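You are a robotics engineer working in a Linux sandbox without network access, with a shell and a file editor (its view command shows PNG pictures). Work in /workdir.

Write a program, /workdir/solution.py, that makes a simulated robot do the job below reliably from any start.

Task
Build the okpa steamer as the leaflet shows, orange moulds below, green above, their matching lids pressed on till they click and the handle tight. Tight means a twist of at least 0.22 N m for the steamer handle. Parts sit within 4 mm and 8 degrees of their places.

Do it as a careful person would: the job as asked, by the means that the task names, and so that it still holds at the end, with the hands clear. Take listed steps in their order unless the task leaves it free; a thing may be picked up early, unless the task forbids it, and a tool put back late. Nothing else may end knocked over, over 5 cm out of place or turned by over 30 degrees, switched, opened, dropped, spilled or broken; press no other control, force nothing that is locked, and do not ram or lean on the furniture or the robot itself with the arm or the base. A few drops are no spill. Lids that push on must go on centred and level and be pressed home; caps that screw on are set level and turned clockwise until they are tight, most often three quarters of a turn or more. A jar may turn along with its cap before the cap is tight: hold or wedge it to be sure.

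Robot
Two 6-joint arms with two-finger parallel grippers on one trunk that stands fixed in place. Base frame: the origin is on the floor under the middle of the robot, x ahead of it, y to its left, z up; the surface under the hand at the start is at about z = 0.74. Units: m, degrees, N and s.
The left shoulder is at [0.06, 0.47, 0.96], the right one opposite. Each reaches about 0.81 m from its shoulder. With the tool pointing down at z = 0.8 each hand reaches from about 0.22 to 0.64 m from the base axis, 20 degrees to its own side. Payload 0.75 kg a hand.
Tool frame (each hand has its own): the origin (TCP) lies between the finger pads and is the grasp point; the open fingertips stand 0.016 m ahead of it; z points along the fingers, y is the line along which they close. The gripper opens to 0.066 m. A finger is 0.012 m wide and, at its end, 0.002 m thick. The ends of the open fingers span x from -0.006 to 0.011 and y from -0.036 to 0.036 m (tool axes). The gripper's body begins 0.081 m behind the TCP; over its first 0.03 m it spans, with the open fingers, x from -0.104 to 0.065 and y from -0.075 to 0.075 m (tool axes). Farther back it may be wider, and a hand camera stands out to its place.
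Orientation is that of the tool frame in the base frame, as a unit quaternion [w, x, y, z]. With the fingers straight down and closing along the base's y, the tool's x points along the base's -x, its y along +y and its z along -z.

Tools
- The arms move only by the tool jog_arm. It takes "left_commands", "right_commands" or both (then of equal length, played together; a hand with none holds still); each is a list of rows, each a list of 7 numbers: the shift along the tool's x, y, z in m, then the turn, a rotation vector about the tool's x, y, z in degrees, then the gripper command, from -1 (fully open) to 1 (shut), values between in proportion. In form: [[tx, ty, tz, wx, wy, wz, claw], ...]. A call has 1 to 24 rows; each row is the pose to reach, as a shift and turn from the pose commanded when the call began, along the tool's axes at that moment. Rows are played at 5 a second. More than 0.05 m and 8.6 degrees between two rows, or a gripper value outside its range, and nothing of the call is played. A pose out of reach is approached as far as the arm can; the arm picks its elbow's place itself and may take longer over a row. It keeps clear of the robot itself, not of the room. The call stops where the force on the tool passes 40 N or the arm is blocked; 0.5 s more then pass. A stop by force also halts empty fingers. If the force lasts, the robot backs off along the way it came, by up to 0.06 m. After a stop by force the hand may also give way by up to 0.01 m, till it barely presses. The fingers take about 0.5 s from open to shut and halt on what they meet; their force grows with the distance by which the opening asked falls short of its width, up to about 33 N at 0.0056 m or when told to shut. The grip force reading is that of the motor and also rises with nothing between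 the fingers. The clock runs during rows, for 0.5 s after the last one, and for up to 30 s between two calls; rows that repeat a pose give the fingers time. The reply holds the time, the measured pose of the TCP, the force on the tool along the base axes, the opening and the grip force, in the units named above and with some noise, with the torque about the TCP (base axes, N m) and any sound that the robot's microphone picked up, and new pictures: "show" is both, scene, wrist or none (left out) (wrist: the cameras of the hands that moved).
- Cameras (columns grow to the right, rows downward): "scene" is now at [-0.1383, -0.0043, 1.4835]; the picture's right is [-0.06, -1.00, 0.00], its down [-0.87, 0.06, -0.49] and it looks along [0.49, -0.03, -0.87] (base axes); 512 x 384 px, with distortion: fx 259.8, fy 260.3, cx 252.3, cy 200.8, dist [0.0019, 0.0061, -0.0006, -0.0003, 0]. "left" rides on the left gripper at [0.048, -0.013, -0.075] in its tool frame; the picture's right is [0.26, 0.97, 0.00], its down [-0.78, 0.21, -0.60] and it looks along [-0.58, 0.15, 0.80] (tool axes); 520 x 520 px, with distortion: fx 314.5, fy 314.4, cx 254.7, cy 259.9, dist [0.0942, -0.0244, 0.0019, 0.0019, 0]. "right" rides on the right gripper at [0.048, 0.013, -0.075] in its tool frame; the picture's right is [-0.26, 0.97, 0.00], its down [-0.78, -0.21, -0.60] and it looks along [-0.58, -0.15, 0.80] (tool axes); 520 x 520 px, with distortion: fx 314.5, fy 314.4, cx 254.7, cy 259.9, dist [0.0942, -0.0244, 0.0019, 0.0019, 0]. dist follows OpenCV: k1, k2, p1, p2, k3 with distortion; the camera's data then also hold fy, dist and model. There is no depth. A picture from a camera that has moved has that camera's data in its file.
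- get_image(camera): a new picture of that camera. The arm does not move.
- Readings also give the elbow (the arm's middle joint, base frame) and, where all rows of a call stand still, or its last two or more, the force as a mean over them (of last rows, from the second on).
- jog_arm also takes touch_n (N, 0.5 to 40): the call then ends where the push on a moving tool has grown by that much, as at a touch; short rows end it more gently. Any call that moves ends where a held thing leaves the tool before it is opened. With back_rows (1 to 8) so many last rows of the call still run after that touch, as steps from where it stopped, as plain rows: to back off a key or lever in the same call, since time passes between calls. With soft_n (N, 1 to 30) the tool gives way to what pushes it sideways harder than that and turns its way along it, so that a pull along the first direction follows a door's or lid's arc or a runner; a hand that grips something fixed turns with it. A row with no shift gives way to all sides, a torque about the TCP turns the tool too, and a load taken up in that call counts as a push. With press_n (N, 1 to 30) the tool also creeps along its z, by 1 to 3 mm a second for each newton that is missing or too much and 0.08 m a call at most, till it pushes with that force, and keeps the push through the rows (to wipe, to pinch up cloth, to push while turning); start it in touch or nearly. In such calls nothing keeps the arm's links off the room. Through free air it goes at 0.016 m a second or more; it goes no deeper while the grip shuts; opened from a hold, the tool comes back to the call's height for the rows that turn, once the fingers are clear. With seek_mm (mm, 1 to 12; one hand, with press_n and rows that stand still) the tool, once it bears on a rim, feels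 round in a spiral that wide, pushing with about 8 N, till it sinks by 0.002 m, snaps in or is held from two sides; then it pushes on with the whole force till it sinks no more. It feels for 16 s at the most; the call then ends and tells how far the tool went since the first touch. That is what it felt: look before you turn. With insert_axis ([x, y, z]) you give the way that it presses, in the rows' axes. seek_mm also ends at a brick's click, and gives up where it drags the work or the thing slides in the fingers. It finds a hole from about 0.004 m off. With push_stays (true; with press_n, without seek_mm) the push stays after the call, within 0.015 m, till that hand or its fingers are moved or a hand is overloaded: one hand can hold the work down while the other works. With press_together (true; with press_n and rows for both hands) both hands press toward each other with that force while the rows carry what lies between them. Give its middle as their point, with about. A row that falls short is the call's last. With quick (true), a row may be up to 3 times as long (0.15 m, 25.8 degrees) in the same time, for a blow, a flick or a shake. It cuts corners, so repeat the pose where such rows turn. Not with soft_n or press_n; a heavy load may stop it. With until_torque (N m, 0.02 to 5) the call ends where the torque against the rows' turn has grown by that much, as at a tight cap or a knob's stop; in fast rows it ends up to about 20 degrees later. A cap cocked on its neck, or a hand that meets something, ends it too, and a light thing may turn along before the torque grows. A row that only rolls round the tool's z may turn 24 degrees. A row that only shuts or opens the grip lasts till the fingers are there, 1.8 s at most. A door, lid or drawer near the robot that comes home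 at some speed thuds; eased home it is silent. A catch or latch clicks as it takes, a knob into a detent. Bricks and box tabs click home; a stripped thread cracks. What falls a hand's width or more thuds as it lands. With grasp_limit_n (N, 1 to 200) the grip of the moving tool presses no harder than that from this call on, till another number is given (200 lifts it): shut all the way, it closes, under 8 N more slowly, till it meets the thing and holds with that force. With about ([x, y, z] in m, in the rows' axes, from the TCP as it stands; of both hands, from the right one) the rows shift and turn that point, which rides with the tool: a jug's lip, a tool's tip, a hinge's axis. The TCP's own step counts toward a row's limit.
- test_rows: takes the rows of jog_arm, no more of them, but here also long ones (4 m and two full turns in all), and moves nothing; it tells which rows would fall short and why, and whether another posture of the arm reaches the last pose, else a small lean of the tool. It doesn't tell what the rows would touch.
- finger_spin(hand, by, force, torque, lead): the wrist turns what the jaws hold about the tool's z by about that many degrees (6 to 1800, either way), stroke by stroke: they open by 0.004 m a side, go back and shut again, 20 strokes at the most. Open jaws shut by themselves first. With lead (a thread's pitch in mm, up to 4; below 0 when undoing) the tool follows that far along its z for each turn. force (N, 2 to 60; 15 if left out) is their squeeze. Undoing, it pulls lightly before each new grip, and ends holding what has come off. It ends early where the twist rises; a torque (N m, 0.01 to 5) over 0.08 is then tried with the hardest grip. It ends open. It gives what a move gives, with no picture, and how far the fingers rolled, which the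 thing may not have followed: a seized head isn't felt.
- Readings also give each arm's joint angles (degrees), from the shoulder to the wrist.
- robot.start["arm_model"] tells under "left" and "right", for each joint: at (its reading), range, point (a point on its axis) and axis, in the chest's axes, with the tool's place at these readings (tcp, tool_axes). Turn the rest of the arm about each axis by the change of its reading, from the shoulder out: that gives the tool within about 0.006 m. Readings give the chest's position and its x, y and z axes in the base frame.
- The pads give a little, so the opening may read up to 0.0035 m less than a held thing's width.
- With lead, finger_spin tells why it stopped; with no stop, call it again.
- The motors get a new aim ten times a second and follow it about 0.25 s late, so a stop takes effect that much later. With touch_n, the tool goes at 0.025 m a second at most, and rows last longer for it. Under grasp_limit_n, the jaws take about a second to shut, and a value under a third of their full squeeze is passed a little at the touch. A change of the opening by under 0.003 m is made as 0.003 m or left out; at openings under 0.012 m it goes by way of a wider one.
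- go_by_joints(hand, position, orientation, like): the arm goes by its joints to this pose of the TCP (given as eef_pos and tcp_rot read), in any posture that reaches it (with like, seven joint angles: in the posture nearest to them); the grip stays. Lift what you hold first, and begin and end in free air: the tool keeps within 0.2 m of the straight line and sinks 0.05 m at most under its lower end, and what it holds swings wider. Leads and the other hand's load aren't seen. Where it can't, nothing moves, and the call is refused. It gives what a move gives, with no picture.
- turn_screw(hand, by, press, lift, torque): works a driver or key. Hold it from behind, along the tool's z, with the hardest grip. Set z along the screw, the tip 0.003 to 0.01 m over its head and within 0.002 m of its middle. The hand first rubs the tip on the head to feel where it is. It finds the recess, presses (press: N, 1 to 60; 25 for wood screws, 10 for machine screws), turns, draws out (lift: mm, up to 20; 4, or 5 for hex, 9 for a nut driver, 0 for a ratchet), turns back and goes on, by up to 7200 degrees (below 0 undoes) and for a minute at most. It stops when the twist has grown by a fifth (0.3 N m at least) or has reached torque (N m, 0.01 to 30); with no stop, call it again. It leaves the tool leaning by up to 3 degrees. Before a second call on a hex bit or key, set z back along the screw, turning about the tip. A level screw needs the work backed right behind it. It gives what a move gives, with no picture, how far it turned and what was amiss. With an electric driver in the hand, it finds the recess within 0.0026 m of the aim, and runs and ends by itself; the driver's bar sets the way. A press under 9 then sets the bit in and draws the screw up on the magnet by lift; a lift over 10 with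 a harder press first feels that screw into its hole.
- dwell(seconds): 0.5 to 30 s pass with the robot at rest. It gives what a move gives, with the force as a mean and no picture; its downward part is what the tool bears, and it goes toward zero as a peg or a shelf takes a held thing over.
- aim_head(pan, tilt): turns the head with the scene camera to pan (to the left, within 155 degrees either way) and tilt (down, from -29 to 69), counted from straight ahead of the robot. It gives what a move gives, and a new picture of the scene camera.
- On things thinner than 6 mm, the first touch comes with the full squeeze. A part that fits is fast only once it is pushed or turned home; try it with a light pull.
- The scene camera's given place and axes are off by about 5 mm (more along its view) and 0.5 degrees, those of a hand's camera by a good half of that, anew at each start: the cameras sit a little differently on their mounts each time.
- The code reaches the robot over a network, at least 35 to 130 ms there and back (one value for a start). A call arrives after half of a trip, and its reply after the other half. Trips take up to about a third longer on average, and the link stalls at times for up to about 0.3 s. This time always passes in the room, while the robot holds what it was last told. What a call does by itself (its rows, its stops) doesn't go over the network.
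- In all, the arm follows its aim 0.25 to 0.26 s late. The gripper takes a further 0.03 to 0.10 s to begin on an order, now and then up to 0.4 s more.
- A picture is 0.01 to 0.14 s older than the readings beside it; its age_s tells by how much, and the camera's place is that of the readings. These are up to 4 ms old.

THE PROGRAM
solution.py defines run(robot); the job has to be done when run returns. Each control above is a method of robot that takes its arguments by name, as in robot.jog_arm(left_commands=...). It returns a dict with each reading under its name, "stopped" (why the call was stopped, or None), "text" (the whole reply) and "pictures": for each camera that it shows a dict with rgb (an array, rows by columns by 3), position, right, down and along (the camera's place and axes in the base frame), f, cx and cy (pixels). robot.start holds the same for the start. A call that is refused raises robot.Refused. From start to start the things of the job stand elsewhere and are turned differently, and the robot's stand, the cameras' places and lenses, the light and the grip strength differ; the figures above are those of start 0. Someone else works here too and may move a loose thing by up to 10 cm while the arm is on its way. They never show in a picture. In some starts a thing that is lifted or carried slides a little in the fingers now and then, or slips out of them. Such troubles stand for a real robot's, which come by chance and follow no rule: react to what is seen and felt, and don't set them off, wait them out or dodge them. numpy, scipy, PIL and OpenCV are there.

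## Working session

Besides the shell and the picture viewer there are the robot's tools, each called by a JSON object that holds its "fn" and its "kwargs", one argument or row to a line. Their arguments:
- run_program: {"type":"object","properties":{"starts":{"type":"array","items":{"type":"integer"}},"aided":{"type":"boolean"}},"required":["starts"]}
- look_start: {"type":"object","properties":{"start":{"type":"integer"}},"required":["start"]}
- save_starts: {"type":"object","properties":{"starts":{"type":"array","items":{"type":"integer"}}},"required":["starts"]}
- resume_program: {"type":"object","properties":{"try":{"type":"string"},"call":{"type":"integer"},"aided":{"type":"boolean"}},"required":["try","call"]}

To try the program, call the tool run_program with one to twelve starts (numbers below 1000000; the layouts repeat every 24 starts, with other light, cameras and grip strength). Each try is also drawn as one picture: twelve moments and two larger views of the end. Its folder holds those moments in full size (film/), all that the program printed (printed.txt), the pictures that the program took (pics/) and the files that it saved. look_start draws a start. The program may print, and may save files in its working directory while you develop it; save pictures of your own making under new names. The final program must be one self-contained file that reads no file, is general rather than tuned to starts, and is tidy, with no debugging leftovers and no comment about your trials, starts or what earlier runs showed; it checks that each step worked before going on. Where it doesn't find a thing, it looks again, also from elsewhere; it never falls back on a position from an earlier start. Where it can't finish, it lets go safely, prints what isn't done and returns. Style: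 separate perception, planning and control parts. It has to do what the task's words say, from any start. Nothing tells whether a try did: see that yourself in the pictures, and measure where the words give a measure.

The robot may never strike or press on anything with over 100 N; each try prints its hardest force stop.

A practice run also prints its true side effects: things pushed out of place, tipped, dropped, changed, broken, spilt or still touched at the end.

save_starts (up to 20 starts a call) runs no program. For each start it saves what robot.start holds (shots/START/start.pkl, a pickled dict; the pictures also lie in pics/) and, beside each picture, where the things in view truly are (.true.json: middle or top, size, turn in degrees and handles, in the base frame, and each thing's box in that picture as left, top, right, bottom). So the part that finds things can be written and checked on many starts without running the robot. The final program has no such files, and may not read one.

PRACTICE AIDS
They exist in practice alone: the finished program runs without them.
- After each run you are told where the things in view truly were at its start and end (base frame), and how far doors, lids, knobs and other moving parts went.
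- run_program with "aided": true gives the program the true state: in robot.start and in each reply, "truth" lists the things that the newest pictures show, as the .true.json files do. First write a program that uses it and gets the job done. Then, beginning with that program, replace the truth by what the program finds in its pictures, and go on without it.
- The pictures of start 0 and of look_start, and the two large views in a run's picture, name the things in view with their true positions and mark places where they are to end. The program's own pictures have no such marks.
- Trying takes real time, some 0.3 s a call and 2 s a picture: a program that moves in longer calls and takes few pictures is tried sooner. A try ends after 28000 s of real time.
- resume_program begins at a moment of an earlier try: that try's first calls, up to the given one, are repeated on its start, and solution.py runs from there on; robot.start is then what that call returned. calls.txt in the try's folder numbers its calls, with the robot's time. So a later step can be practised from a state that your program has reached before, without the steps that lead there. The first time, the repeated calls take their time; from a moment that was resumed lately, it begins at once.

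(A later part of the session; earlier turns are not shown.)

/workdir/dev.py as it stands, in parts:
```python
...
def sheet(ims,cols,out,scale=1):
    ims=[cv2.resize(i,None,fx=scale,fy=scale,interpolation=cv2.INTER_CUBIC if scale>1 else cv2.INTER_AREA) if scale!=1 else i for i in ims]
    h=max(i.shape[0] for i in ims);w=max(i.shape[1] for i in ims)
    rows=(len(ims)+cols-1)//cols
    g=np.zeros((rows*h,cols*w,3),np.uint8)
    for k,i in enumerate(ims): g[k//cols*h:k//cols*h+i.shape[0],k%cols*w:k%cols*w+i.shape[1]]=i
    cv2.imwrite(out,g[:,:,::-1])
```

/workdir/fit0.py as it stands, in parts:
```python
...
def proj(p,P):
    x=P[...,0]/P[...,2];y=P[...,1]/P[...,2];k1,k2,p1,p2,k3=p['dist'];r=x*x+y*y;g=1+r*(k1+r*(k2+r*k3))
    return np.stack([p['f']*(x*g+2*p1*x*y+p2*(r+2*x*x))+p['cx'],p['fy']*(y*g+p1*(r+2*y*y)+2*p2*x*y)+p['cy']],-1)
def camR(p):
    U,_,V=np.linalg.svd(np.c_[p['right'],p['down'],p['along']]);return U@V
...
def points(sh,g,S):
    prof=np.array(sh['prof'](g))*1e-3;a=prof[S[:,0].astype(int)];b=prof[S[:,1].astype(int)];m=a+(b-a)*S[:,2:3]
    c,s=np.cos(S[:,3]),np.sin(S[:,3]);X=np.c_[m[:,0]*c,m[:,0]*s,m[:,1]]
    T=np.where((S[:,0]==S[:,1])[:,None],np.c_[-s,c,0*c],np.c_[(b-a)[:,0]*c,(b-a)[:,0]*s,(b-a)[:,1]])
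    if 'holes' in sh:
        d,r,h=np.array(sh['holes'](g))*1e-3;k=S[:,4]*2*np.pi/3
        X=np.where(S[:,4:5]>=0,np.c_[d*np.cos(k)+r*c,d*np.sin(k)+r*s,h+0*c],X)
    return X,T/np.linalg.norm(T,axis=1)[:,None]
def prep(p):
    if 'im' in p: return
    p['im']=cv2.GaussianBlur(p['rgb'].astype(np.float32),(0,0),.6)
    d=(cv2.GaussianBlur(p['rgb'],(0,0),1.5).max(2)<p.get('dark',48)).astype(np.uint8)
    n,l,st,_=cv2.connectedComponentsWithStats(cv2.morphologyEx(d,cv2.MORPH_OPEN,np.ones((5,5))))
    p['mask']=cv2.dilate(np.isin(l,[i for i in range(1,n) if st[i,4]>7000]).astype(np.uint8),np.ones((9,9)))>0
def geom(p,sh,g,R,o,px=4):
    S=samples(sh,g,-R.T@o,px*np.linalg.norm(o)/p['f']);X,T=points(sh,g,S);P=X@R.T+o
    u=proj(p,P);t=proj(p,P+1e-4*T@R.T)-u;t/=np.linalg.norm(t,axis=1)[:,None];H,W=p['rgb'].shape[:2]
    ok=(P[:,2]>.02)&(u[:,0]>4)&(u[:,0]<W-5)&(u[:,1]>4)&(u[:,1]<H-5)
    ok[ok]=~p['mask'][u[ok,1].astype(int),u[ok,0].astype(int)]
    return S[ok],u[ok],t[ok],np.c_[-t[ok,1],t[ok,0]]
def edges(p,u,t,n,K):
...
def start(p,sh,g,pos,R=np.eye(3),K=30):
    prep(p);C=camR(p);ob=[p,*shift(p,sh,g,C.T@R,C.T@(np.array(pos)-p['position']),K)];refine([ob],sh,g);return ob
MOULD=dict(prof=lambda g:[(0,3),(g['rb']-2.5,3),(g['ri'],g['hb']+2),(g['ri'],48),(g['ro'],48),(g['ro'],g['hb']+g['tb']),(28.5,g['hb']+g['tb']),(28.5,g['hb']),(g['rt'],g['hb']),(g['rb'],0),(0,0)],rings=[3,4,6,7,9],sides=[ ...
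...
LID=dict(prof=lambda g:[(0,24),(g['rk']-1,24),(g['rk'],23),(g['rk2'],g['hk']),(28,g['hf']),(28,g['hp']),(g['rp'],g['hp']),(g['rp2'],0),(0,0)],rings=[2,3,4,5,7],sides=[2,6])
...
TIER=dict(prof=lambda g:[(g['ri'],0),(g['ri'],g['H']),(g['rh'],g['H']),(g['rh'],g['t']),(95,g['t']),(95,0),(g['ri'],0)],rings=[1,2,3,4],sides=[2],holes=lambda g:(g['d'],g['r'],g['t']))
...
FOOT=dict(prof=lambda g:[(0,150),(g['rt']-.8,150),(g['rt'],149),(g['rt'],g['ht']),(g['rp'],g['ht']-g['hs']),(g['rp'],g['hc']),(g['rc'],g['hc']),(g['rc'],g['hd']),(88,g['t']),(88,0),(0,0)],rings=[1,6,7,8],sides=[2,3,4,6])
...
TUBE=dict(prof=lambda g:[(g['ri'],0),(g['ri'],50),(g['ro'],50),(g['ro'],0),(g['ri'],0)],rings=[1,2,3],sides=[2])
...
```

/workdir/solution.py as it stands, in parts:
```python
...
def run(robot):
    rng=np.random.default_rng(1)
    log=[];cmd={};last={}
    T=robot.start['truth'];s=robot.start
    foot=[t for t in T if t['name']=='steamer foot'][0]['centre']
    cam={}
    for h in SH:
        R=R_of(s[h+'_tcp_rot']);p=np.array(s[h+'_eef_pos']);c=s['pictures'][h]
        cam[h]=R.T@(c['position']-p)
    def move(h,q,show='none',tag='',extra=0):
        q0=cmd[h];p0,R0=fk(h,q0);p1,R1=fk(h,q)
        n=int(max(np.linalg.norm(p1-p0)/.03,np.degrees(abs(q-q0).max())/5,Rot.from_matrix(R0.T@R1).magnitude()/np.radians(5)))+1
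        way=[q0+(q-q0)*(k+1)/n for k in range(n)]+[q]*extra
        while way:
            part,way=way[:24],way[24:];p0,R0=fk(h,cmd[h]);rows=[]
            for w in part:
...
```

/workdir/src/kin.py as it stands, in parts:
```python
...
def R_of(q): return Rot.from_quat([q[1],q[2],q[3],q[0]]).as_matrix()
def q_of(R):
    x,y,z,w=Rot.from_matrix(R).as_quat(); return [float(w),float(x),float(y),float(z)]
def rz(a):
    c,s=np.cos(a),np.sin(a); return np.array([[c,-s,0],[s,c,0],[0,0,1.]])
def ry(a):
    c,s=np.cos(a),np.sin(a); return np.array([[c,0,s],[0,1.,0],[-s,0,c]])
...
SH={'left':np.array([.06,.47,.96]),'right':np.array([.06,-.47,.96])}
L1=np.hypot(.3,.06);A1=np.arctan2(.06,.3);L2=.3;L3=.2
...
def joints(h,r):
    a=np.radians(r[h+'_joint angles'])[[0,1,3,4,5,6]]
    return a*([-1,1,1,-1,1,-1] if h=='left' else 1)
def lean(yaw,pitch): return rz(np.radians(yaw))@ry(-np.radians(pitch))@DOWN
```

```bash
cd /workdir; cat > a2.py <<'EOF'
from fit0 import *
np.set_printoptions(precision=1,suppress=True,linewidth=200)
for st,h in ((40,'left'),):
    T,log=pickle.load(open(f'runs/008_start{st}/cal.pkl','rb'))
    L=[l for l in log if l[0]==h]
    qp=None;t=0
    for _,tag,qc,r in L:
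        qm=joints(h,r)
        if qp is not None and tag!='away':
            print(tag,'%.1f'%(r['time_s']-t),np.degrees(qc).round().astype(int),''.join('+' if x>.04 else '-' if x<-.04 else '0' for x in qc-qp),np.degrees(qm-qc),r['stopped'] or '')
        qp=qc;t=r['time_s']
    print([l for l in L[3][3]['text'].split('\n') if not l.startswith(('left','right'))])
EOF
python3 a2.py
```

```text
pose 6.3 [-44 -30 155  39  43 -65] +-++-- [-0.5  1.  -0.2 -0.4  0.3  0.3] 
pose 3.4 [-71  22  97  35  44 -77] -+--0- [ 0.3  0.6  0.7 -0.5  0.2  0.8] 
pose 7.4 [  6 -21 155 -38  27  69] +-+--+ [-0.6  0.5  0.2  0.8 -0.3 -1.2] 
pose 6.3 [-48  51  31  -2  95  29] -+-++- [ 0.1  0.3  1.5 -0.2 -0.5  0.3] 
back0+1 1.2 [-48  51  31  -2  95  29] -00000 [ 0.1  1.   0.4 -0.1  0.3  0.2] 
back0-1 1.2 [-48  51  31  -2  95  29] +00000 [-0.1  1.2  0.4  0.2 -0.1  0.2] 
back1+1 0.9 [-48  51  31  -2  95  29] 0-0000 [-0.1  2.5  0.7  0.   0.2  0.2] 
back1-1 1.2 [-48  51  31  -2  95  29] 0+0000 [-0.1  0.5  1.  -0.1 -0.3  0.2] 
back2+1 1.0 [-48  51  31  -2  95  29] 00-000 [-0.1  1.3  0.1  0.2  0.5  0.2] 
back2-1 1.0 [-48  51  31  -2  95  29] 00+000 [-0.1  1.3 -0.3  0.1  0.2  0.2] 
back3+1 1.2 [-48  51  31  -2  95  29] 000-00 [-0.   1.6 -0.4  0.1  0.7  0.2] 
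back3-1 1.1 [-48  51  31  -2  95  29] 000+00 [-0.   1.5  0.5  0.   0.1  0.2] 
back4+1 1.2 [-48  51  31  -2  95  29] 0000-0 [-0.   1.5  0.6  0.1  0.4  0.2] 
back4-1 1.2 [-48  51  31  -2  95  29] 0000+0 [-0.   1.5  0.2  0.   0.4  0.2] 
back5+1 1.2 [-48  51  31  -2  95  29] 00000- [-0.   1.5  0.4  0.  -0.   0.3] 
back5-1 1.2 [-48  51  31  -2  95  29] 00000+ [-0.   1.5  0.1  0.   0.4 -0.4] 
pose 6.8 [ 41 -31 170 -63  43 122] +-+--+ [-2.1  1.5 -1.8  0.9  0.3 -1.8] 
pose 6.3 [-48  40  45  -1  92  21] -+-++- [-0.3  0.7 -0.2 -0.5  1.   1.2] 
pose 3.6 [  0  13 110 -13  56  90] +-+--+ [-0.6  2.1 -1.3 -0.1  1.1  0.5] 
pose 2.4 [-24  21  98 -36  54  88] -+---- [ 0.   0.7 -0.2  0.4  1.3  0.7] 
pose 2.7 [  8  -3 120 -15  58  74] +-+++- [-0.7  2.1 -1.6 -0.1  1.1  0.9] 
back0+1 1.0 [  8  -3 120 -15  58  74] -00000 [-0.1  2.  -1.6 -0.2  1.2  0.8] 
back0-1 0.9 [  8  -3 120 -15  58  74] +00000 [-0.6  1.9 -1.5 -0.2  1.4  0.8] 
back1+1 1.0 [  8  -3 120 -15  58  74] 0-0000 [-0.6  2.  -1.5  0.1  1.3  0.6] 
back1-1 1.0 [  8  -3 120 -15  58  74] 0+0000 [-0.5  1.  -1.4 -0.   1.   0.6] 
back2+1 0.9 [  8  -3 120 -15  58  74] 00-000 [-0.5  1.2 -1.  -0.1  1.4  0.5] 
back2-1 1.2 [  8  -3 120 -15  58  74] 00+000 [-0.5  1.5 -1.6 -0.1  1.2  0.7] 
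back3+1 1.1 [  8  -3 120 -15  58  74] 000-00 [-0.5  1.5 -1.6  0.2  1.1  0.8] 
back3-1 1.2 [  8  -3 120 -15  58  74] 000+00 [-0.5  1.5 -1.5 -0.2  1.3  0.6] 
back4+1 1.2 [  8  -3 120 -15  58  74] 0000-0 [-0.5  1.5 -1.5 -0.1  1.4  0.6] 
back4-1 1.3 [  8  -3 120 -15  58  74] 0000+0 [-0.4  1.5 -1.4 -0.2  1.   0.7] 
back5+1 1.2 [  8  -3 120 -15  58  74] 00000- [-0.4  1.5 -1.4 -0.   1.1  1. ] 
back5-1 1.1 [  8  -3 120 -15  58  74] 00000+ [-0.4  1.5 -1.4 -0.1  1.3  0.4] 
pose 3.8 [-50   8 106   0  43   0] -+-+-- [ 0.2 -0.1  0.8 -0.8  0.7  1.9] 
pose 4.2 [-29  11 110  14  53 -70] +++++- [-0.4  0.5 -0.9 -0.7  0.6  2.1] 
pose 6.5 [-31  35  61 -16  74  58] 0+--++ [-0.   1.2 -1.  -0.1  1.4  0.2] 
pose 3.2 [-16   9 106   0  65  14] +-++-- [-0.5  1.9 -1.2 -0.3  1.   1.6] 
pose 3.6 [-52  46  37   2  93 -12] -+-++- [-0.2  1.  -0.6 -0.2  1.   1. ] 
pose 3.4 [-15   2  99   0  80 -16] +-+--- [-0.4  2.  -1.4 -0.   1.   1.3] 
pose 4.2 [-37  26  76  -9  63  48] -+---+ [ 0.1  0.8 -0.2 -0.2  1.   0.4] 
pose 3.2 [ -3 -20 133  -7  54  22] +-++-- [ 0.1  1.7 -1.4 -0.7  0.9  1.8] 
pose 2.9 [-39  21  85 -10  57  36] -+--++ [-0.   0.4  0.3 -0.5  0.9  0.5] 
pose 4.0 [-12  14  86   1  95  -9] +-0++- [-0.5  2.6 -1.2 -0.2  0.9  1.3] 
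pose 3.6 [-76  17 103  35  47 -64] -+++-- [ 0.  -0.4  0.1 -1.1  0.2  1.9] 
pose 3.6 [-41   8  99  16  71 -76] +---+- [-0.2  1.4  0.2 -0.5  0.1  1.8] 
 3.9 [-14 -24 123   0  66   1] +-+--+ [ 0.2  1.5 -1.1 -0.6  0.6  1.4] 
['time_s: 26.1', 'chest position: [-0.0003, -0.0001, 0.96]', 'chest axes: [[1.0, 0.0, 0.0], [0.0, 1.0, 0.0], [0.0, 0.0, 1.0]]', 'head pan, tilt: [-0.1, 50.1]']
```

```bash
cd /workdir
cat > a3.py <<'EOF'
from fit0 import *
np.set_printoptions(precision=2,suppress=True,linewidth=200)
gM=dict(rb=21.3,ri=24.2,ro=27.05,hb=21.9,tb=1.,rt=23.5)
gL=dict(rk=9,rk2=8,hk=11,hf=9.8,hp=6.8,rp=24,rp2=20)
gT=dict(ri=5.35,rh=13,t=1.6,d=60,r=25.7,H=25)
gF=dict(rt=3.75,ht=132,hs=3.5,rp=4.9,hc=32,rc=13,hd=5.6,t=3.6)
gS=dict(ri=5.3,ro=11)
KIND={'mould':(MOULD,gM),'lid':(LID,gL),'tier':(TIER,gT),'foot':(FOOT,gF),'tube':(TUBE,gS)}
def things(T):
    out=[]
    for t in T:
        if t['tilt']: continue
        sh,g=KIND[t['name'].split()[1]]
        out.append((sh,g,rz(np.radians(t['yaw']+90)),np.array([*t['centre'][:2],t['foot_top_z'][0]])))
    return out
def camfit(p,objs,C,c,search=25):
    prep(p)
    def gather(C,c,px=5):
        X=[];U=[];TT=[];N=[];I=[]
        for i,(sh,g,R,o) in enumerate(objs):
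            Rc,oc=C.T@R,C.T@(o-c)
            if oc[2]<.05 or np.linalg.norm(oc)>.55 or np.abs(oc[:2]/oc[2]).max()>1.3: continue
            S,u,t,n=geom(p,sh,g,Rc,oc,px)
            if len(S)<8: continue
            X.append(points(sh,g,S)[0]@R.T+o);U.append(u);TT.append(t);N.append(n);I.append(np.full(len(u),i))
        return [np.concatenate(a) for a in(X,U,TT,N,I)]
    X,u,t,n,I=gather(C,c,9);K=search
    im=cv2.GaussianBlur(p['im'],(0,0),2);pad=((K,K),(K,K),(0,0))
    gx=np.pad(cv2.Sobel(im,-1,1,0)*~p['mask'][...,None],pad);gy=np.pad(cv2.Sobel(im,-1,0,1)*~p['mask'][...,None],pad);sc=0
    for (x,y),m in zip(np.round(u).astype(int),n):
        a,b=gx[y:y+2*K+1,x:x+2*K+1],gy[y:y+2*K+1,x:x+2*K+1]
        sc=sc+np.clip(np.linalg.norm(a*m[0]+b*m[1],axis=2)-np.linalg.norm(a*m[1]-b*m[0],axis=2),0,40)
    y,x=np.unravel_index(sc.argmax(),sc.shape);C=C@Rot.from_rotvec([(y-K)/p['f']*.85,-(x-K)/p['f']*.85,0]).as_matrix()
    for K in(12,9,6,4,3,2,2):
        X,u,t,n,I=gather(C,c);d,w=edges(p,u,t,n,K);e=u+d[:,None]*n
        for it in range(4):
            P=(X-c)@C;u=proj(p,P);r=((e-u)*n).sum(1)
            G=p['f']*np.c_[n/P[:,2:],-(n*P[:,:2]).sum(1)/P[:,2]**2];J=np.c_[-G,-np.cross(P,G)]
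            W=w/(1+(r/(.22*K))**2);H=J.T@(J*W[:,None]);x=np.linalg.solve(H+np.diag([1e5]*3+[1e4]*3)*.3,J.T@(W*r))
            c=c+C@x[:3];C=C@Rot.from_rotvec(x[3:]).as_matrix()
    good=(abs(r)<.8)&(w>0)
    return C,c,good.mean(),H,(X[good],e[good],n[good],I[good])
if __name__=='__main__':
  import sys
  for st in map(int,sys.argv[1:]):
    T,log=pickle.load(open(f'runs/008_start{st}/cal.pkl','rb'));objs=things(T);out=[]
    for h,tag,qc,r in log:
        if h=='scene' or h not in r.get('pictures',{}): continue
        p=r['pictures'][h];C0=camR(p)
        C,c,q,H,E=camfit(p,objs,C0,p['position'].copy())
        out.append(dict(h=h,tag=tag,qc=qc,q=joints(h,r),C0=C0,c0=p['position'],C=C,c=c,qual=q,H=H,E=E,tcp=r[h+'_eef_pos'],rot=r[h+'_tcp_rot'],F=r[h+'_ft_force'],M=r[h+'_ft_torque'],K={k:p[k] for k in('f','fy','cx','cy','dist')}))
    pickle.dump(out,open(f'tmp/cam{st}.pkl','wb'))
EOF
(OMP_NUM_THREADS=1 python3 a3.py 30 & OMP_NUM_THREADS=1 python3 a3.py 40 24; wait); python3 -c "
from a3 import *
np.set_printoptions(precision=1)
for o in pickle.load(open('tmp/cam30.pkl','rb'))[:46]:
    if o['tag'].startswith('back') and o['qc'][0]>-.3: continue
    print(o['h'][0],o['tag'],np.degrees(o['q']).round().astype(int),'%.2f'%o['qual'],(o['c']-o['c0'])*1e3,np.degrees(Rot.from_matrix(o['C']@o['C0'].T).as_rotvec()))
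"
```

```text
l pose [-60  41  40   1  99 -32] 0.76 [0.4 0.1 1.4] [-1.2  1.   1. ]
l pose [-29 -12 115   0  77 -12] 0.85 [-0.8  0.4  0.2] [-1.9  0.3  1.6]
l pose [-64   2 125  34  31 -43] 0.70 [ 0.5 -1.2  3.7] [-0.7  1.9  1.7]
l pose [-18  16  81   1  95   3] 0.67 [ 1.3  6.8 -2.8] [-2.6  0.2  1.4]
l pose [-50  40  54  -2  85  29] 0.68 [-0.4 -0.6 -1.1] [-1.3  0.8  1.5]
l back0+1 [-50  40  53  -2  85  29] 0.71 [-0.5 -0.4 -1.3] [-1.4  0.8  1.5]
l back0-1 [-50  40  53  -2  85  29] 0.70 [-0.7 -0.4 -1.2] [-1.4  0.7  1.5]
l back1+1 [-50  41  53  -2  85  29] 0.66 [-0.8 -0.3 -1.3] [-1.4  0.7  1.5]
l back1-1 [-50  40  53  -2  85  29] 0.72 [-0.6 -0.6 -1.6] [-1.4  0.8  1.5]
l back2+1 [-50  40  54  -2  85  29] 0.72 [-0.4 -0.4 -0.9] [-1.4  0.7  1.5]
l back2-1 [-50  40  53  -2  85  29] 0.73 [-0.8 -0.2 -1. ] [-1.4  0.7  1.5]
l back3+1 [-50  40  53  -2  85  29] 0.72 [-0.7 -0.4 -1.1] [-1.4  0.7  1.5]
l back3-1 [-50  40  53  -2  85  29] 0.72 [-0.7 -0.3 -1.2] [-1.4  0.8  1.5]
l back4+1 [-50  40  53  -2  86  29] 0.68 [-0.6 -0.3 -1.1] [-1.4  0.8  1.5]
l back4-1 [-50  40  53  -2  85  29] 0.71 [-0.6 -0.3 -1.1] [-1.4  0.8  1.5]
l back5+1 [-50  40  53  -2  85  30] 0.70 [-0.9 -0.5 -1.2] [-1.4  0.7  1.5]
l back5-1 [-50  40  53  -2  85  28] 0.71 [-0.8 -0.4 -1. ] [-1.4  0.7  1.5]
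l pose [ 31 -28 168 -67  38 121] 0.78 [-0.2  1.8  0.8] [-1.   0.2  2.6]
l pose [-50  32  62  -2  85  21] 0.72 [-0.9 -1.  -0.1] [-1.2  0.6  1.4]
l pose [ -4  17 106 -12  57  88] 0.73 [-0.2 -0.7 -0.2] [-0.9 -0.2  2.2]
l pose [-56  46  31   0 104 -20] 0.72 [ 0.5 -0.1  1.3] [-1.2  0.9  1. ]
l pose [-14  21  96  10  71  50] 0.80 [-0.9  1.5 -2.6] [-1.8 -0.2  1.9]
l pose [-23  17 105 -37  52  91] 0.65 [ 0.1 -0.8  2.1] [-0.8  0.3  2.3]
l pose [  4   1 117 -15  58  73] 0.75 [-0.6  1.4 -3. ] [-1.8 -0.6  2.1]
l pose [-51   2 114   0  42   0] 0.73 [ 1.2 -2.1  3.2] [-0.8  1.4  1.8]
l pose [-32  14 107  14  54 -68] 0.85 [-1.   0.7  1.1] [-1.8  0.3  1.7]
l pose [-52  46  31   0 105 -14] 0.72 [-0.5 -0.2  0.4] [-1.2  0.6  1. ]
l pose [-22  14 102   3  64 -56] 0.86 [0.1 1.2 1.7] [-1.9  0.2  1.7]
l pose [-45  16  93  -5  60  18] 0.68 [-0.8 -1.2  1. ] [-1.3  0.7  1.8]
l pose [  1 -16 132 -13  49  45] 0.77 [-0.2  0.3 -0.9] [-1.8 -0.3  2.1]
l pose [-80  13 110  37  46 -68] 0.76 [ 0.7 -0.6  3.4] [-0.5  2.2  1.6]
l pose [-43  12  97  16  72 -74] 0.78 [-0.5  1.   1.3] [-2.   0.6  1.6]
l pose [-15  29  87 -36  74  95] 0.72 [ 0.4 -2.   3.4] [-0.4  0.2  2.1]
l pose [-19  18  95   4  77  11] 0.85 [ 0.1  1.8 -0.5] [-1.9  0.1  1.8]
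```

```bash
cd /workdir; cat > a4.py <<'EOF'
from a3 import *
np.set_printoptions(precision=2)
CAM={}
def chain(h,q):
    R0=rz(q[0]);R1=R0@ry(q[1]);e=SH[h]+R1@[.06,0,.3];R2=R1@ry(q[2]);w=e+R2@[0,0,L2];R3=R2@rz(q[3]);R4=R3@ry(q[4]);R=R4@rz(q[5])
    return np.array([SH[h],SH[h],e,w,w,w]),np.array([R0[:,2],R0[:,1],R0[:,1],R2[:,2],R3[:,1],R4[:,2]]),w+L3*R[:,2],R
def feats(o):
    h=o['h'];q=o['q'];P,A,p,R=chain(h,q);c=o['c0']
    tw=np.c_[np.cross(A,c-P),A].T  # 6x6 twist at camera
    g=np.array([0,0,-1.]);B=A[1];z=R[:,2]
    e=P[2];w=P[3];com=w+R@[-.012,0,.1]
    masses=[(.8,SH[h]+(e-SH[h])*.7,1),(.3,e+(w-e)*.35,2),(.5,e+(w-e)*.8,3),(.8,com,5)]
    tau=np.array([sum(m*9.81*np.cross(x-P[j],g)@A[j] for m,x,k in masses if k>=j) for j in range(6)])
    F={}
    for j in range(6): F[f'off{j}']=tw[:,j]*np.radians(1)
    for j in range(1,6): F[f'flex{j}']=tw[:,j]*np.radians(1)*tau[j]
    for j in range(1,6): F[f'lash{j}']=tw[:,j]*np.radians(1)*np.tanh(tau[j]/.03)
    for k in range(3):
        F[f'cp{k}']=np.r_[R[:,k]*1e-3,0,0,0];F[f'cr{k}']=np.r_[0,0,0,R[:,k]*np.radians(1)]
        a=np.eye(3)[k];F[f'bp{k}']=np.r_[a*1e-3,0,0,0];F[f'br{k}']=np.r_[np.cross(a,c-SH[h]),a]*np.radians(1)
    F['L1']=np.r_[(e-SH[h])/L1*1e-3,0,0,0];F['L2']=np.r_[(w-e)/L2*1e-3,0,0,0]
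    return F,tau
def fit(O,names,verbose=False):
    A=[];b=[]
    for o in O:
        F,tau=feats(o);J=np.array([F[n] for n in names]).T
        y=np.r_[o['c']-o['c0'],Rot.from_matrix(o['C']@o['C0'].T).as_rotvec()]
        B=np.kron(np.eye(2),o['C']);cov=B@np.linalg.inv(o['H'])@B.T*1.5**2+np.diag([3e-4]*3+[8e-4]*3)**2
        W=np.linalg.cholesky(np.linalg.inv(cov)).T;A.append((W@J,J,y));b.append(W@y)
    M=np.vstack([a[0] for a in A]);b=np.concatenate(b);w=np.ones(len(b))
    for it in range(5):
        x=np.linalg.solve(M.T@(M*w[:,None])+np.eye(len(names))/4**2,M.T@(w*b));r=(M@x-b).reshape(-1,6);w=np.repeat(1/(1+(r**2).sum(1)/18),6)
    E=np.array([y-J@x for _,J,y in A])
    print('  chi %.2f'%np.median(np.sqrt((r**2).mean(1))),'mm',np.median(abs(E[:,:3]),0)*1480,'deg',np.degrees(np.median(abs(E[:,3:]),0))*1.48)
    if verbose: print('     ',' '.join(f'{n}={v:.2f}' for n,v in zip(names,x)))
    return E
if __name__=='__main__':
  off=[f'off{j}' for j in range(6)];cp=['cp0','cp1','cp2'];cr=['cr0','cr1','cr2'];fl=[f'flex{j}' for j in range(1,6)];la=[f'lash{j}' for j in range(1,6)]
  for st in(30,40,24):
    D=pickle.load(open(f'tmp/cam{st}.pkl','rb'))
    for h in SH:
        O=[o for o in D if o['h']==h and o['tag']=='pose' and o['qual']>.6];print(st,h,len(O))
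        fit(O,off+cp+cr,True);fit(O,off+cp+cr+fl,True);fit(O,off+cp+cr+fl+la);fit(O,off+cp+cr+fl+la+['bp0','bp1','bp2','br0','br1','L1','L2'])
EOF
python3 a4.py
```

```text
30 left 22
  chi 1.17 mm [0.72 1.88 0.95] deg [0.43 0.22 0.05]
      off0=0.38 off1=-0.35 off2=0.43 off3=-1.52 off4=-0.70 off5=-1.10 cp0=-0.26 cp1=1.31 cp2=-0.09 cr0=-0.01 cr1=0.22 cr2=0.20
  chi 1.09 mm [0.83 1.78 1.03] deg [0.4  0.23 0.05]
      off0=0.38 off1=-0.48 off2=0.79 off3=-1.52 off4=-0.68 off5=-1.18 cp0=-0.25 cp1=1.39 cp2=0.21 cr0=-0.01 cr1=0.22 cr2=0.28 flex1=0.01 flex2=-0.11 flex3=0.07 flex4=0.22 flex5=0.59
  chi 1.09 mm [0.83 1.77 1.02] deg [0.39 0.23 0.04]
  chi 0.69 mm [0.92 0.73 0.62] deg [0.27 0.19 0.05]
30 right 16
  chi 2.16 mm [1.22 1.29 0.98] deg [0.26 0.26 0.28]
      off0=1.07 off1=-0.26 off2=0.76 off3=-2.36 off4=-1.83 off5=1.27 cp0=0.41 cp1=-1.32 cp2=-2.67 cr0=0.17 cr1=-0.09 cr2=-2.52
  chi 2.22 mm [1.12 1.75 1.18] deg [0.23 0.17 0.32]
      off0=1.07 off1=-0.50 off2=1.85 off3=-2.33 off4=-1.85 off5=1.16 cp0=0.69 cp1=-1.34 cp2=-2.47 cr0=0.26 cr1=0.05 cr2=-2.42 flex1=0.03 flex2=-0.29 flex3=-0.42 flex4=-0.70 flex5=1.74
  chi 1.75 mm [1.06 1.2  1.17] deg [0.29 0.17 0.3 ]
  chi 0.98 mm [0.55 0.35 1.01] deg [0.14 0.25 0.13]
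40 left 4
  chi 1.51 mm [1.19 2.72 0.51] deg [0.45 0.15 0.49]
      off0=0.69 off1=-0.09 off2=0.32 off3=-2.28 off4=-0.87 off5=-1.34 cp0=1.48 cp1=-0.80 cp2=-3.61 cr0=-0.39 cr1=-0.05 cr2=-0.87
  chi 0.67 mm [0.9  2.61 1.44] deg [0.22 0.29 0.22]
      off0=0.78 off1=-0.42 off2=-1.02 off3=-2.37 off4=-1.23 off5=-1.65 cp0=0.26 cp1=-1.15 cp2=-4.09 cr0=-0.38 cr1=-0.26 cr2=-0.72 flex1=0.01 flex2=0.54 flex3=1.45 flex4=-0.71 flex5=-0.47
  chi 0.61 mm [1.4  2.38 1.91] deg [0.35 0.37 0.12]
  chi 0.48 mm [1.61 1.59 1.57] deg [0.26 0.38 0.11]
40 right 19
  chi 1.66 mm [1.23 1.57 1.17] deg [0.35 0.22 0.09]
      off0=-1.10 off1=-0.09 off2=-0.07 off3=3.26 off4=0.47 off5=-2.68 cp0=-5.22 cp1=-0.91 cp2=2.98 cr0=0.00 cr1=0.18 cr2=2.72
  chi 1.55 mm [1.07 1.26 1.47] deg [0.39 0.2  0.1 ]
      off0=-1.10 off1=0.22 off2=-0.43 off3=3.26 off4=0.51 off5=-2.57 cp0=-5.01 cp1=-1.05 cp2=2.81 cr0=-0.00 cr1=0.13 cr2=2.60 flex1=-0.03 flex2=0.07 flex3=0.00 flex4=-0.09 flex5=0.03
  chi 1.62 mm [1.02 1.14 1.5 ] deg [0.38 0.19 0.09]
  chi 0.86 mm [0.92 0.78 0.73] deg [0.2  0.18 0.07]
24 left 12
  chi 1.47 mm [0.96 1.99 2.27] deg [0.22 0.37 0.08]
      off0=-0.56 off1=-0.58 off2=0.84 off3=1.05 off4=-1.84 off5=1.13 cp0=1.84 cp1=-1.89 cp2=4.07 cr0=0.40 cr1=0.17 cr2=0.50
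  chi 1.26 mm [0.73 1.98 1.84] deg [0.19 0.33 0.07]
      off0=-0.54 off1=-1.06 off2=2.27 off3=0.98 off4=-1.82 off5=1.21 cp0=1.64 cp1=-1.92 cp2=4.15 cr0=0.33 cr1=0.22 cr2=0.49 flex1=0.07 flex2=-0.39 flex3=0.17 flex4=-0.66 flex5=-2.10
  chi 1.21 mm [0.74 1.9  1.8 ] deg [0.19 0.29 0.05]
  chi 0.83 mm [0.59 0.7  0.92] deg [0.17 0.11 0.05]
24 right 11
  chi 2.52 mm [2.47 3.33 1.54] deg [0.63 0.24 0.21]
      off0=0.21 off1=0.25 off2=-1.07 off3=-1.50 off4=2.41 off5=1.24 cp0=-3.24 cp1=-0.55 cp2=1.04 cr0=0.00 cr1=0.56 cr2=-2.45
  chi 1.91 mm [1.7  2.56 0.55] deg [0.62 0.29 0.18]
      off0=0.19 off1=1.52 off2=-0.94 off3=-1.41 off4=2.41 off5=1.01 cp0=-2.08 cp1=-0.44 cp2=-0.25 cr0=0.11 cr1=0.26 cr2=-2.34 flex1=-0.13 flex2=-0.12 flex3=-0.47 flex4=-0.51 flex5=-0.80
  chi 2.15 mm [1.51 2.14 0.49] deg [0.53 0.29 0.25]
  chi 0.78 mm [0.76 0.78 0.63] deg [0.22 0.1  0.12]
```

```bash
cd /workdir; python3 -c "
from a4 import *
np.set_printoptions(precision=2)
D=pickle.load(open('tmp/cam30.pkl','rb'))
for o in [o for o in D if o['h']=='right' and o['tag']=='pose']:
    P,A,p,R=chain('right',o['q'])
    print(np.degrees(o['q']).round().astype(int),'%.2f'%o['qual'],R.T@(o['c0']-p)*1e3,(p-o['tcp'])*1e3,'| tool-frame err',R.T@(o['c']-o['c0'])*1e3,R.T@np.degrees(Rot.from_matrix(o['C']@o['C0'].T).as_rotvec()))
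"
```

```text
[ 37  51  31   3  99 -71] 0.37 [ 49.48  13.86 -74.75] [ 0.47  0.11 -0.85] | tool-frame err [ 3.23 -7.63 -6.12] [-0.35 -0.17 -1.15]
[ -47   -1  133   38   63 -132] 0.78 [ 49.94  12.48 -75.21] [ 0.17 -0.09 -0.37] | tool-frame err [ 1.68  1.59 -0.82] [-0.79  2.58 -3.21]
[ 46  27  71   3  78 -29] 0.63 [ 50.51  12.53 -74.48] [ 0.04  0.38 -0.51] | tool-frame err [-2.27  2.63  1.97] [ 2.85 -0.56 -2.48]
[ 13   1 112   1  69  40] 0.83 [ 47.88  11.1  -73.84] [ 0.3  -0.   -0.06] | tool-frame err [ 3.27 -1.21  1.47] [ 1.21 -2.41 -3.37]
[ 38  10  97  10  64 -35] 0.44 [ 50.47  12.76 -74.12] [0.52 0.15 0.37] | tool-frame err [-1.89  7.82 -0.29] [ 2.56  0.04 -1.49]
[  5   7 100   6  84   9] 0.87 [ 48.47  10.81 -74.03] [ 0.43  0.3  -0.28] | tool-frame err [0.95 1.4  2.16] [ 2.95 -1.43 -2.57]
[ 68  24  75 -12  75  50] 0.74 [ 49.41  11.09 -74.08] [ 0.05  0.2  -0.54] | tool-frame err [ 1.44  2.95 -0.36] [ 0.3  -2.81 -3.06]
[ 10  -2 121   0  58  19] 0.84 [ 48.5   10.86 -73.75] [ 0.3  -0.31 -0.36] | tool-frame err [ 2.75 -0.95  0.73] [ 1.72 -1.95 -3.81]
[ 36  37  53   6  89 -69] 0.54 [ 49.94  14.13 -74.39] [ 0.47 -0.07 -0.19] | tool-frame err [-13.7   -5.48  -8.46] [ 1.06  2.99 -1.92]
[ 35 -16 156 -59  22 104] 0.66 [ 48.49  10.48 -74.42] [ 0.68  0.47 -0.23] | tool-frame err [10.98  8.14 -0.37] [-0.73 -1.57 -3.81]
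[ 46  46  34  -2 105 -35] 0.70 [ 49.76  12.96 -74.26] [ 0.24  0.07 -0.56] | tool-frame err [-3.84  1.65  0.78] [ 2.92 -0.27 -1.71]
[  1  17 105   5  66  36] 0.84 [ 47.71  11.27 -74.58] [ 0.36 -0.16 -0.69] | tool-frame err [ 3.94 -1.41  3.16] [ 1.77 -2.46 -3.56]
[ 38   3 111  12  51 -41] 0.39 [ 50.7   13.05 -74.41] [0.58 0.52 0.13] | tool-frame err [ 6.04 -5.58  8.15] [ 0.39 -1.61 -1.75]
[ 49 -45 161 -33  50  66] 0.83 [ 49.19  10.95 -73.92] [0.58 0.36 0.09] | tool-frame err [-0.3   0.86 -2.05] [-0.85 -2.   -3.81]
[57 28 72 -5 78 43] 0.66 [ 48.84  10.83 -74.36] [-0.23  0.18 -0.49] | tool-frame err [2.58 2.83 1.47] [ 0.84 -2.89 -2.96]
[  1 -39 145   9  59  -7] 0.50 [ 49.26  11.18 -74.22] [0.58 0.14 0.02] | tool-frame err [ -5.37  -0.14 -10.69] [ 1.24  0.24 -1.37]
[ 77  53  36 -23  90  83] 0.73 [ 48.34  10.88 -74.17] [-0.17  0.24 -0.76] | tool-frame err [ 4.69  2.84 -3.66] [-1.25 -2.57 -2.39]
[ 60 -44 166 -42  49  89] 0.81 [ 49.53  10.79 -74.03] [0.53 0.14 0.29] | tool-frame err [ 0.4   2.33 -2.76] [-1.7  -1.5  -3.71]
[ 37  37  51   3  92 -77] 0.56 [ 49.72  13.85 -74.23] [ 0.48 -0.06 -0.37] | tool-frame err [-7.38 -2.9  -3.66] [ 1.62  2.24 -1.88]
[  2 -12 116   0  79 -26] 0.64 [ 49.46  11.42 -74.25] [-0.02 -0.   -0.4 ] | tool-frame err [-1.5   3.96  0.59] [ 2.99 -0.16 -1.22]
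[ 72  18  87 -14  63  69] 0.73 [ 49.09  10.82 -74.24] [ 0.31  0.1  -0.27] | tool-frame err [ 3.74  3.03 -0.91] [-0.66 -2.51 -3.44]
[ -34    0  119   22   70 -105] 0.66 [ 49.92  12.59 -74.77] [ 0.59 -0.04 -0.05] | tool-frame err [-1.64  2.02 -2.77] [ 0.74  3.14 -2.78]
```

```bash
cd /workdir; python3 -c "
from a4 import *
np.set_printoptions(precision=2)
for st in (24,30,40):
  D=pickle.load(open(f'tmp/cam{st}.pkl','rb'))
  for h in SH:
    O=[o for o in D if o['h']==h and o['tag']=='pose']
    Rs=[R_of(o['rot']) for o in O]
    A=np.vstack([np.c_[R,np.eye(3)] for R in Rs]);y=np.concatenate([o['c0']-o['tcp'] for o in O])
    x=np.linalg.lstsq(A,y,rcond=None)[0]
    M=Rot.from_matrix([R.T@o['C0'] for R,o in zip(Rs,O)]).mean().as_matrix()
    y2=np.concatenate([Rot.from_matrix(o['C0']@(R@M).T).as_rotvec() for R,o in zip(Rs,O)]);x2=np.linalg.lstsq(A,y2,rcond=None)[0]
    print(st,h,x*1e3,'rms %.2f'%(np.std(A@x-y)*1e3),np.degrees(x2),'rms %.3f'%np.degrees(np.std(A@x2-y2)),np.degrees(Rot.from_matrix(M).as_rotvec()),O[0]['K'])
ims=[]
for h in SH:
  acc=[]
  for i in range(24):
    p=pickle.load(open(f'shots/{i}/start.pkl','rb'))['pictures'][h]
    K=np.array([[p['f'],0,p['cx']],[0,p['fy'],p['cy']],[0,0,1]]);K2=np.array([[315.,0,260],[0,315,260],[0,0,1]])
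    u=cv2.undistort(p['rgb'],K,p['dist'],None,K2);acc.append((cv2.GaussianBlur(u,(0,0),1).max(2)<55)*255.)
  ims.append(np.dstack([np.mean(acc,0).astype(np.uint8)]*3))
sheet(ims,2,'tmp/a.png')
"
```

```text
24 left [ 48.19 -12.82 -74.59  -0.01  -1.08   0.39] rms 0.15 [-0.01 -0.03 -0.14  0.04  0.01 -0.15] rms 0.041 [-31.1  -24.02  72.59] {'f': 314.5, 'fy': 314.4, 'cx': 254.7, 'cy': 259.9, 'dist': array([ 0.09, -0.02,  0.  ,  0.  ,  0.  ])}
24 right [ 48.19  12.76 -74.61   0.12   1.78  -0.84] rms 0.14 [-0.01 -0.   -0.1   0.02  0.01 -0.11] rms 0.047 [-25.63 -33.41 100.92] {'f': 314.5, 'fy': 314.4, 'cx': 254.7, 'cy': 259.9, 'dist': array([ 0.09, -0.02,  0.  ,  0.  ,  0.  ])}
30 left [ 48.32 -12.87 -74.5    0.14   1.1    0.46] rms 0.15 [ 0.01 -0.04  0.01  0.04  0.03  0.01] rms 0.046 [-31.16 -23.96  72.47] {'f': 314.5, 'fy': 314.4, 'cx': 254.7, 'cy': 259.9, 'dist': array([ 0.09, -0.02,  0.  ,  0.  ,  0.  ])}
30 right [ 48.16  12.79 -74.64  -0.19  -1.73  -0.82] rms 0.18 [ 0.01  0.   -0.05  0.03  0.02 -0.04] rms 0.047 [-25.69 -33.37 100.83] {'f': 314.5, 'fy': 314.4, 'cx': 254.7, 'cy': 259.9, 'dist': array([ 0.09, -0.02,  0.  ,  0.  ,  0.  ])}
40 left [ 48.16 -12.76 -74.82  -0.14   1.18   0.12] rms 0.16 [-0.1  -0.01 -0.08 -0.07  0.08 -0.11] rms 0.039 [-31.07 -24.03  72.47] {'f': 314.5, 'fy': 314.4, 'cx': 254.7, 'cy': 259.9, 'dist': array([ 0.09, -0.02,  0.  ,  0.  ,  0.  ])}
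40 right [ 48.31  12.73 -74.43   0.22  -1.77  -0.71] rms 0.16 [-0.04 -0.04 -0.1  -0.05  0.04 -0.1 ] rms 0.046 [-25.61 -33.36 100.86] {'f': 314.5, 'fy': 314.4, 'cx': 254.7, 'cy': 259.9, 'dist': array([ 0.09, -0.02,  0.  ,  0.  ,  0.  ])}
```

View /workdir/tmp/a.png

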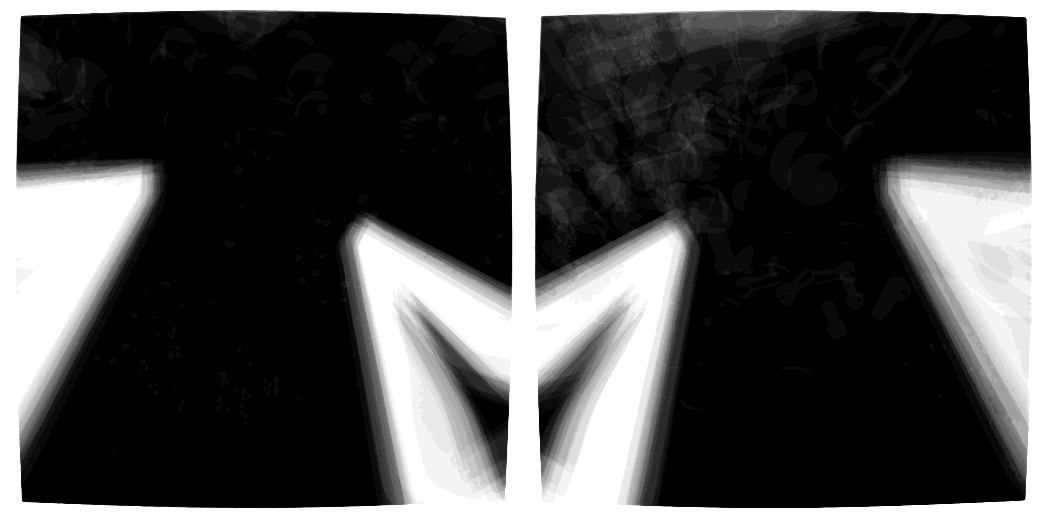

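```bash
cd /workdir; cat > a5.py <<'EOF'
from a4 import *
MP={'left':np.array([48.2,-12.8,-74.6])*1e-3,'right':np.array([48.2,12.8,-74.6])*1e-3}
def bundle(O,names,verbose=True,show=False):
    n=len(names);nO=16;N=n+4*nO;H=np.zeros((N,N));blocks=[]
    for o in O:
        X,e,nn,I=o['E'];C,c=o['C'],o['c'];p=o['K'];P=(X-c)@C;r=((e-proj(p,P))*nn).sum(1)
        G=p['f']*np.c_[nn/P[:,2:],-(nn*P[:,:2]).sum(1)/P[:,2]**2];Gw=G@C.T
        Jc=np.c_[-Gw,-np.cross(X-c,Gw)];Jo=np.zeros((len(X),4*nO))
        for i in set(I):
            m=I==i;Jo[m,4*i:4*i+3]=Gw[m]*1e-3;Jo[m,4*i+3]=np.cross(X[m]-X[m].mean(0),Gw[m])[:,2]*.0175
        F,tau=feats(o);J=np.array([F[k] for k in names]).T
        y=np.r_[c-o['c0'],Rot.from_matrix(C@o['C0'].T).as_rotvec()]
        A=np.c_[Jc@J,Jo];b=r+Jc@y;s=1.0
        S=np.diag([3e-4]*3+[8e-4]*3)**2;Kk=np.linalg.inv(Jc.T@Jc/s**2+np.linalg.inv(S))
        AJ=A.T@Jc/s**2;blocks.append((A.T@A/s**2-AJ@Kk@AJ.T,A.T@b/s**2-AJ@Kk@(Jc.T@b)/s**2,A,b,Jc))
    w=np.ones(len(O));pri=np.diag([1/9.]*n+[1/.16,1/.16,1/.16,1/.1]*nO)
    for it in range(6):
        x=np.linalg.solve(sum(k*b[0] for k,b in zip(w,blocks))+pri,sum(k*b[1] for k,b in zip(w,blocks)))
        E=np.array([np.linalg.solve(Jc.T@Jc+np.diag([1e5]*3+[1e4]*3),Jc.T@(b-A@x)) for _,_,A,b,Jc in blocks])*([1e3]*3+[57.3]*3)
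        px=np.array([np.sqrt(np.mean((b-A@x)**2)) for _,_,A,b,Jc in blocks]);w=1/(1+(px/1.2)**4)
    print('  px %.2f'%np.median(px),np.median(abs(E),0)*1.48)
    if verbose: print('     ',' '.join(f'{k}={v:.2f}' for k,v in zip(names,x)))
    if show:
        for o,e,p in zip(O,E,px): print('      ',np.degrees(o['q']).round().astype(int),'%.2f %.2f'%(o['qual'],p),e)
off=[f'off{j}' for j in range(6)];cp=['cp0','cp1','cp2'];cr=['cr0','cr1'];fl=[f'flex{j}' for j in range(1,6)];la=[f'lash{j}' for j in range(1,6)]
for st in(30,40):
    D=pickle.load(open(f'tmp/cam{st}.pkl','rb'))
    for h in SH:
        O=[o for o in D if o['h']==h and o['tag']=='pose' and o['qual']>.64]
        if len(O)<10: continue
        print(st,h,len(O))
        for o in O: o['c0']=o['tcp']+R_of(o['rot'])@MP[h]
        bundle(O,off+cp+cr);bundle(O,off+cp+cr+fl);bundle(O,off+cp+cr+fl+la);bundle(O,off+cp+cr+['bp0','bp1','bp2','br0','br1']);bundle(O,off+cp+cr+fl+la+['bp0','bp1','bp2','br0','br1','L1','L2'])
EOF
python3 a5.py
```

```text
30 left 22
  px 0.46 [0.74 0.82 0.74 0.22 0.16 0.03]
      off0=0.48 off1=-0.20 off2=0.32 off3=-1.51 off4=-0.65 off5=-0.80 cp0=-0.17 cp1=1.42 cp2=-1.13 cr0=0.05 cr1=0.20
  px 0.45 [0.73 0.72 0.71 0.2  0.17 0.03]
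      off0=0.47 off1=-0.51 off2=0.66 off3=-1.50 off4=-0.67 off5=-0.80 cp0=-0.25 cp1=1.46 cp2=-0.86 cr0=0.06 cr1=0.24 flex1=0.03 flex2=-0.08 flex3=-0.04 flex4=0.23 flex5=1.22
  px 0.46 [0.75 0.72 0.7  0.19 0.18 0.03]
      off0=0.47 off1=-0.26 off2=0.32 off3=-1.50 off4=-0.67 off5=-0.80 cp0=-0.26 cp1=1.46 cp2=-0.85 cr0=0.06 cr1=0.23 flex1=0.03 flex2=-0.07 flex3=-0.02 flex4=0.28 flex5=0.14 lash1=-0.26 lash2=0.32 lash3=0.00 lash4=-0.01 lash5=0.07
  px 0.43 [0.74 0.41 0.62 0.13 0.11 0.04]
      off0=0.52 off1=0.36 off2=0.21 off3=-1.52 off4=-0.87 off5=-0.76 cp0=-0.82 cp1=1.82 cp2=0.17 cr0=0.13 cr1=0.35 bp0=-2.23 bp1=1.22 bp2=2.00 br0=-0.22 br1=-0.38
  px 0.44 [0.7  0.36 0.73 0.13 0.14 0.04]
      off0=0.49 off1=0.30 off2=0.17 off3=-1.52 off4=-0.90 off5=-0.80 cp0=-0.81 cp1=1.64 cp2=2.15 cr0=0.09 cr1=0.27 flex1=-0.00 flex2=-0.06 flex3=0.61 flex4=0.67 flex5=-0.02 lash1=0.30 lash2=0.17 lash3=-0.01 lash4=-0.01 lash5=0.17 bp0=-2.44 bp1=1.93 bp2=3.82 br0=-0.31 br1=-0.43 L1=0.62 L2=-0.24
30 right 15
  px 0.93 [0.64 1.04 0.56 0.13 0.05 0.15]
      off0=1.01 off1=-0.18 off2=0.50 off3=-2.39 off4=-1.63 off5=-1.37 cp0=0.95 cp1=-0.08 cp2=-1.43 cr0=0.25 cr1=-0.08
  px 1.03 [0.57 1.45 0.53 0.08 0.07 0.13]
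      off0=1.04 off1=-0.47 off2=0.86 off3=-2.41 off4=-1.66 off5=-1.33 cp0=0.30 cp1=0.36 cp2=-1.26 cr0=0.30 cr1=-0.28 flex1=0.02 flex2=-0.03 flex3=0.66 flex4=0.13 flex5=4.07
  px 0.98 [0.66 1.71 0.65 0.14 0.13 0.11]
      off0=0.99 off1=-0.51 off2=0.22 off3=-2.37 off4=-1.60 off5=-1.36 cp0=0.61 cp1=0.58 cp2=-1.79 cr0=0.34 cr1=-0.34 flex1=0.02 flex2=0.07 flex3=0.92 flex4=1.91 flex5=0.01 lash1=0.16 lash2=0.22 lash3=-0.04 lash4=-0.31 lash5=0.41
  px 0.50 [0.44 1.15 0.4  0.18 0.1  0.11]
      off0=0.66 off1=-0.55 off2=0.15 off3=-2.36 off4=-1.28 off5=-1.68 cp0=0.40 cp1=-1.00 cp2=-1.10 cr0=0.26 cr1=-0.36 bp0=-3.53 bp1=2.42 bp2=-1.12 br0=-0.28 br1=0.49
  px 0.54 [0.47 0.99 0.29 0.16 0.1  0.09]
      off0=0.68 off1=-0.72 off2=0.07 off3=-2.36 off4=-1.23 off5=-1.66 cp0=0.45 cp1=-0.81 cp2=-1.86 cr0=0.30 cr1=-0.29 flex1=0.00 flex2=-0.01 flex3=-0.11 flex4=-0.07 flex5=0.09 lash1=0.07 lash2=0.07 lash3=-0.04 lash4=-0.06 lash5=0.32 bp0=-3.21 bp1=2.27 bp2=-2.59 br0=-0.30 br1=0.53 L1=0.33 L2=-0.37
40 right 16
  px 0.60 [0.67 0.56 0.48 0.14 0.15 0.04]
      off0=-1.21 off1=-0.02 off2=-0.10 off3=3.21 off4=0.52 off5=0.05 cp0=-3.87 cp1=-3.55 cp2=3.09 cr0=-0.00 cr1=0.10
  px 0.61 [0.7  0.56 0.5  0.15 0.16 0.05]
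      off0=-1.21 off1=-0.09 off2=0.11 off3=3.21 off4=0.54 off5=0.05 cp0=-3.83 cp1=-3.52 cp2=3.21 cr0=-0.01 cr1=0.10 flex1=0.01 flex2=-0.06 flex3=-0.03 flex4=0.18 flex5=2.19
  px 0.61 [0.73 0.56 0.51 0.15 0.17 0.05]
      off0=-1.21 off1=-0.05 off2=0.07 off3=3.21 off4=0.54 off5=0.05 cp0=-3.83 cp1=-3.50 cp2=3.23 cr0=-0.01 cr1=0.10 flex1=0.01 flex2=-0.07 flex3=-0.02 flex4=0.14 flex5=-0.01 lash1=-0.05 lash2=0.07 lash3=-0.00 lash4=0.01 lash5=0.16
  px 0.46 [0.55 0.64 0.34 0.13 0.15 0.06]
      off0=-0.93 off1=0.17 off2=-0.06 off3=3.18 off4=0.42 off5=0.24 cp0=-3.89 cp1=-2.56 cp2=3.68 cr0=0.12 cr1=0.16 bp0=1.50 bp1=-3.16 bp2=0.80 br0=0.26 br1=-0.08
  px 0.45 [0.53 0.77 0.34 0.16 0.12 0.05]
      off0=-0.93 off1=0.10 off2=0.01 off3=3.18 off4=0.38 off5=0.24 cp0=-3.88 cp1=-2.55 cp2=4.88 cr0=0.13 cr1=0.12 flex1=0.00 flex2=-0.00 flex3=0.36 flex4=0.25 flex5=-0.02 lash1=0.10 lash2=0.01 lash3=-0.03 lash4=0.01 lash5=0.20 bp0=1.05 bp1=-3.48 bp2=2.12 br0=0.32 br1=-0.15 L1=0.20 L2=0.62
```

```bash
cd /workdir
cat src/kin.py > solution.py; cat >> solution.py <<'EOF'
import pickle
def run(robot):
    log=[]
    def go(h,p,R): return robot.go_by_joints(hand=h,position=list(p),orientation=q_of(R))
    go('left',[.25,.3,1.1],lean(-40,30))
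    go('right',[.40,-.16,1.0],lean(42,0)@rz(np.radians(-140)))
    go('left',[.315,.0,1.10],lean(-60,62))
    def roll(a,g,show='both'):
        n=max(1,int(abs(a)/15));rows=[[0,0,0,0,0,a*(k+1)/n,g] for k in range(n)];rows+=[rows[-1]]*3
        r=robot.jog_arm(right_commands=rows,show='none');return r
    for k,(a,g) in enumerate([(0,-1),(30,-1),(30,-1),(30,-1),(45,-1),(45,-1),(0,1),(45,1),(45,1)]):
        r=roll(a,g);log.append(('other',r,robot.get_image(camera='left')['pictures']['left']))
    go('left',[.25,.3,1.1],lean(-20,60))
    go('right',[.40,-.3,1.1],lean(0,60))
    for g in(-1,-.7,-.3,.1,.5,1):
        rows=[[0,0,0,0,0,0,g]]*5
        r=robot.jog_arm(right_commands=rows,left_commands=rows,show='wrist');log.append(('self',r,None));print(g,r['left_grip_width'],r['right_grip_width'],r['left_grip_force'])
    pickle.dump(log,open('grip.pkl','wb'))
EOF
```

```text
(no output)
```

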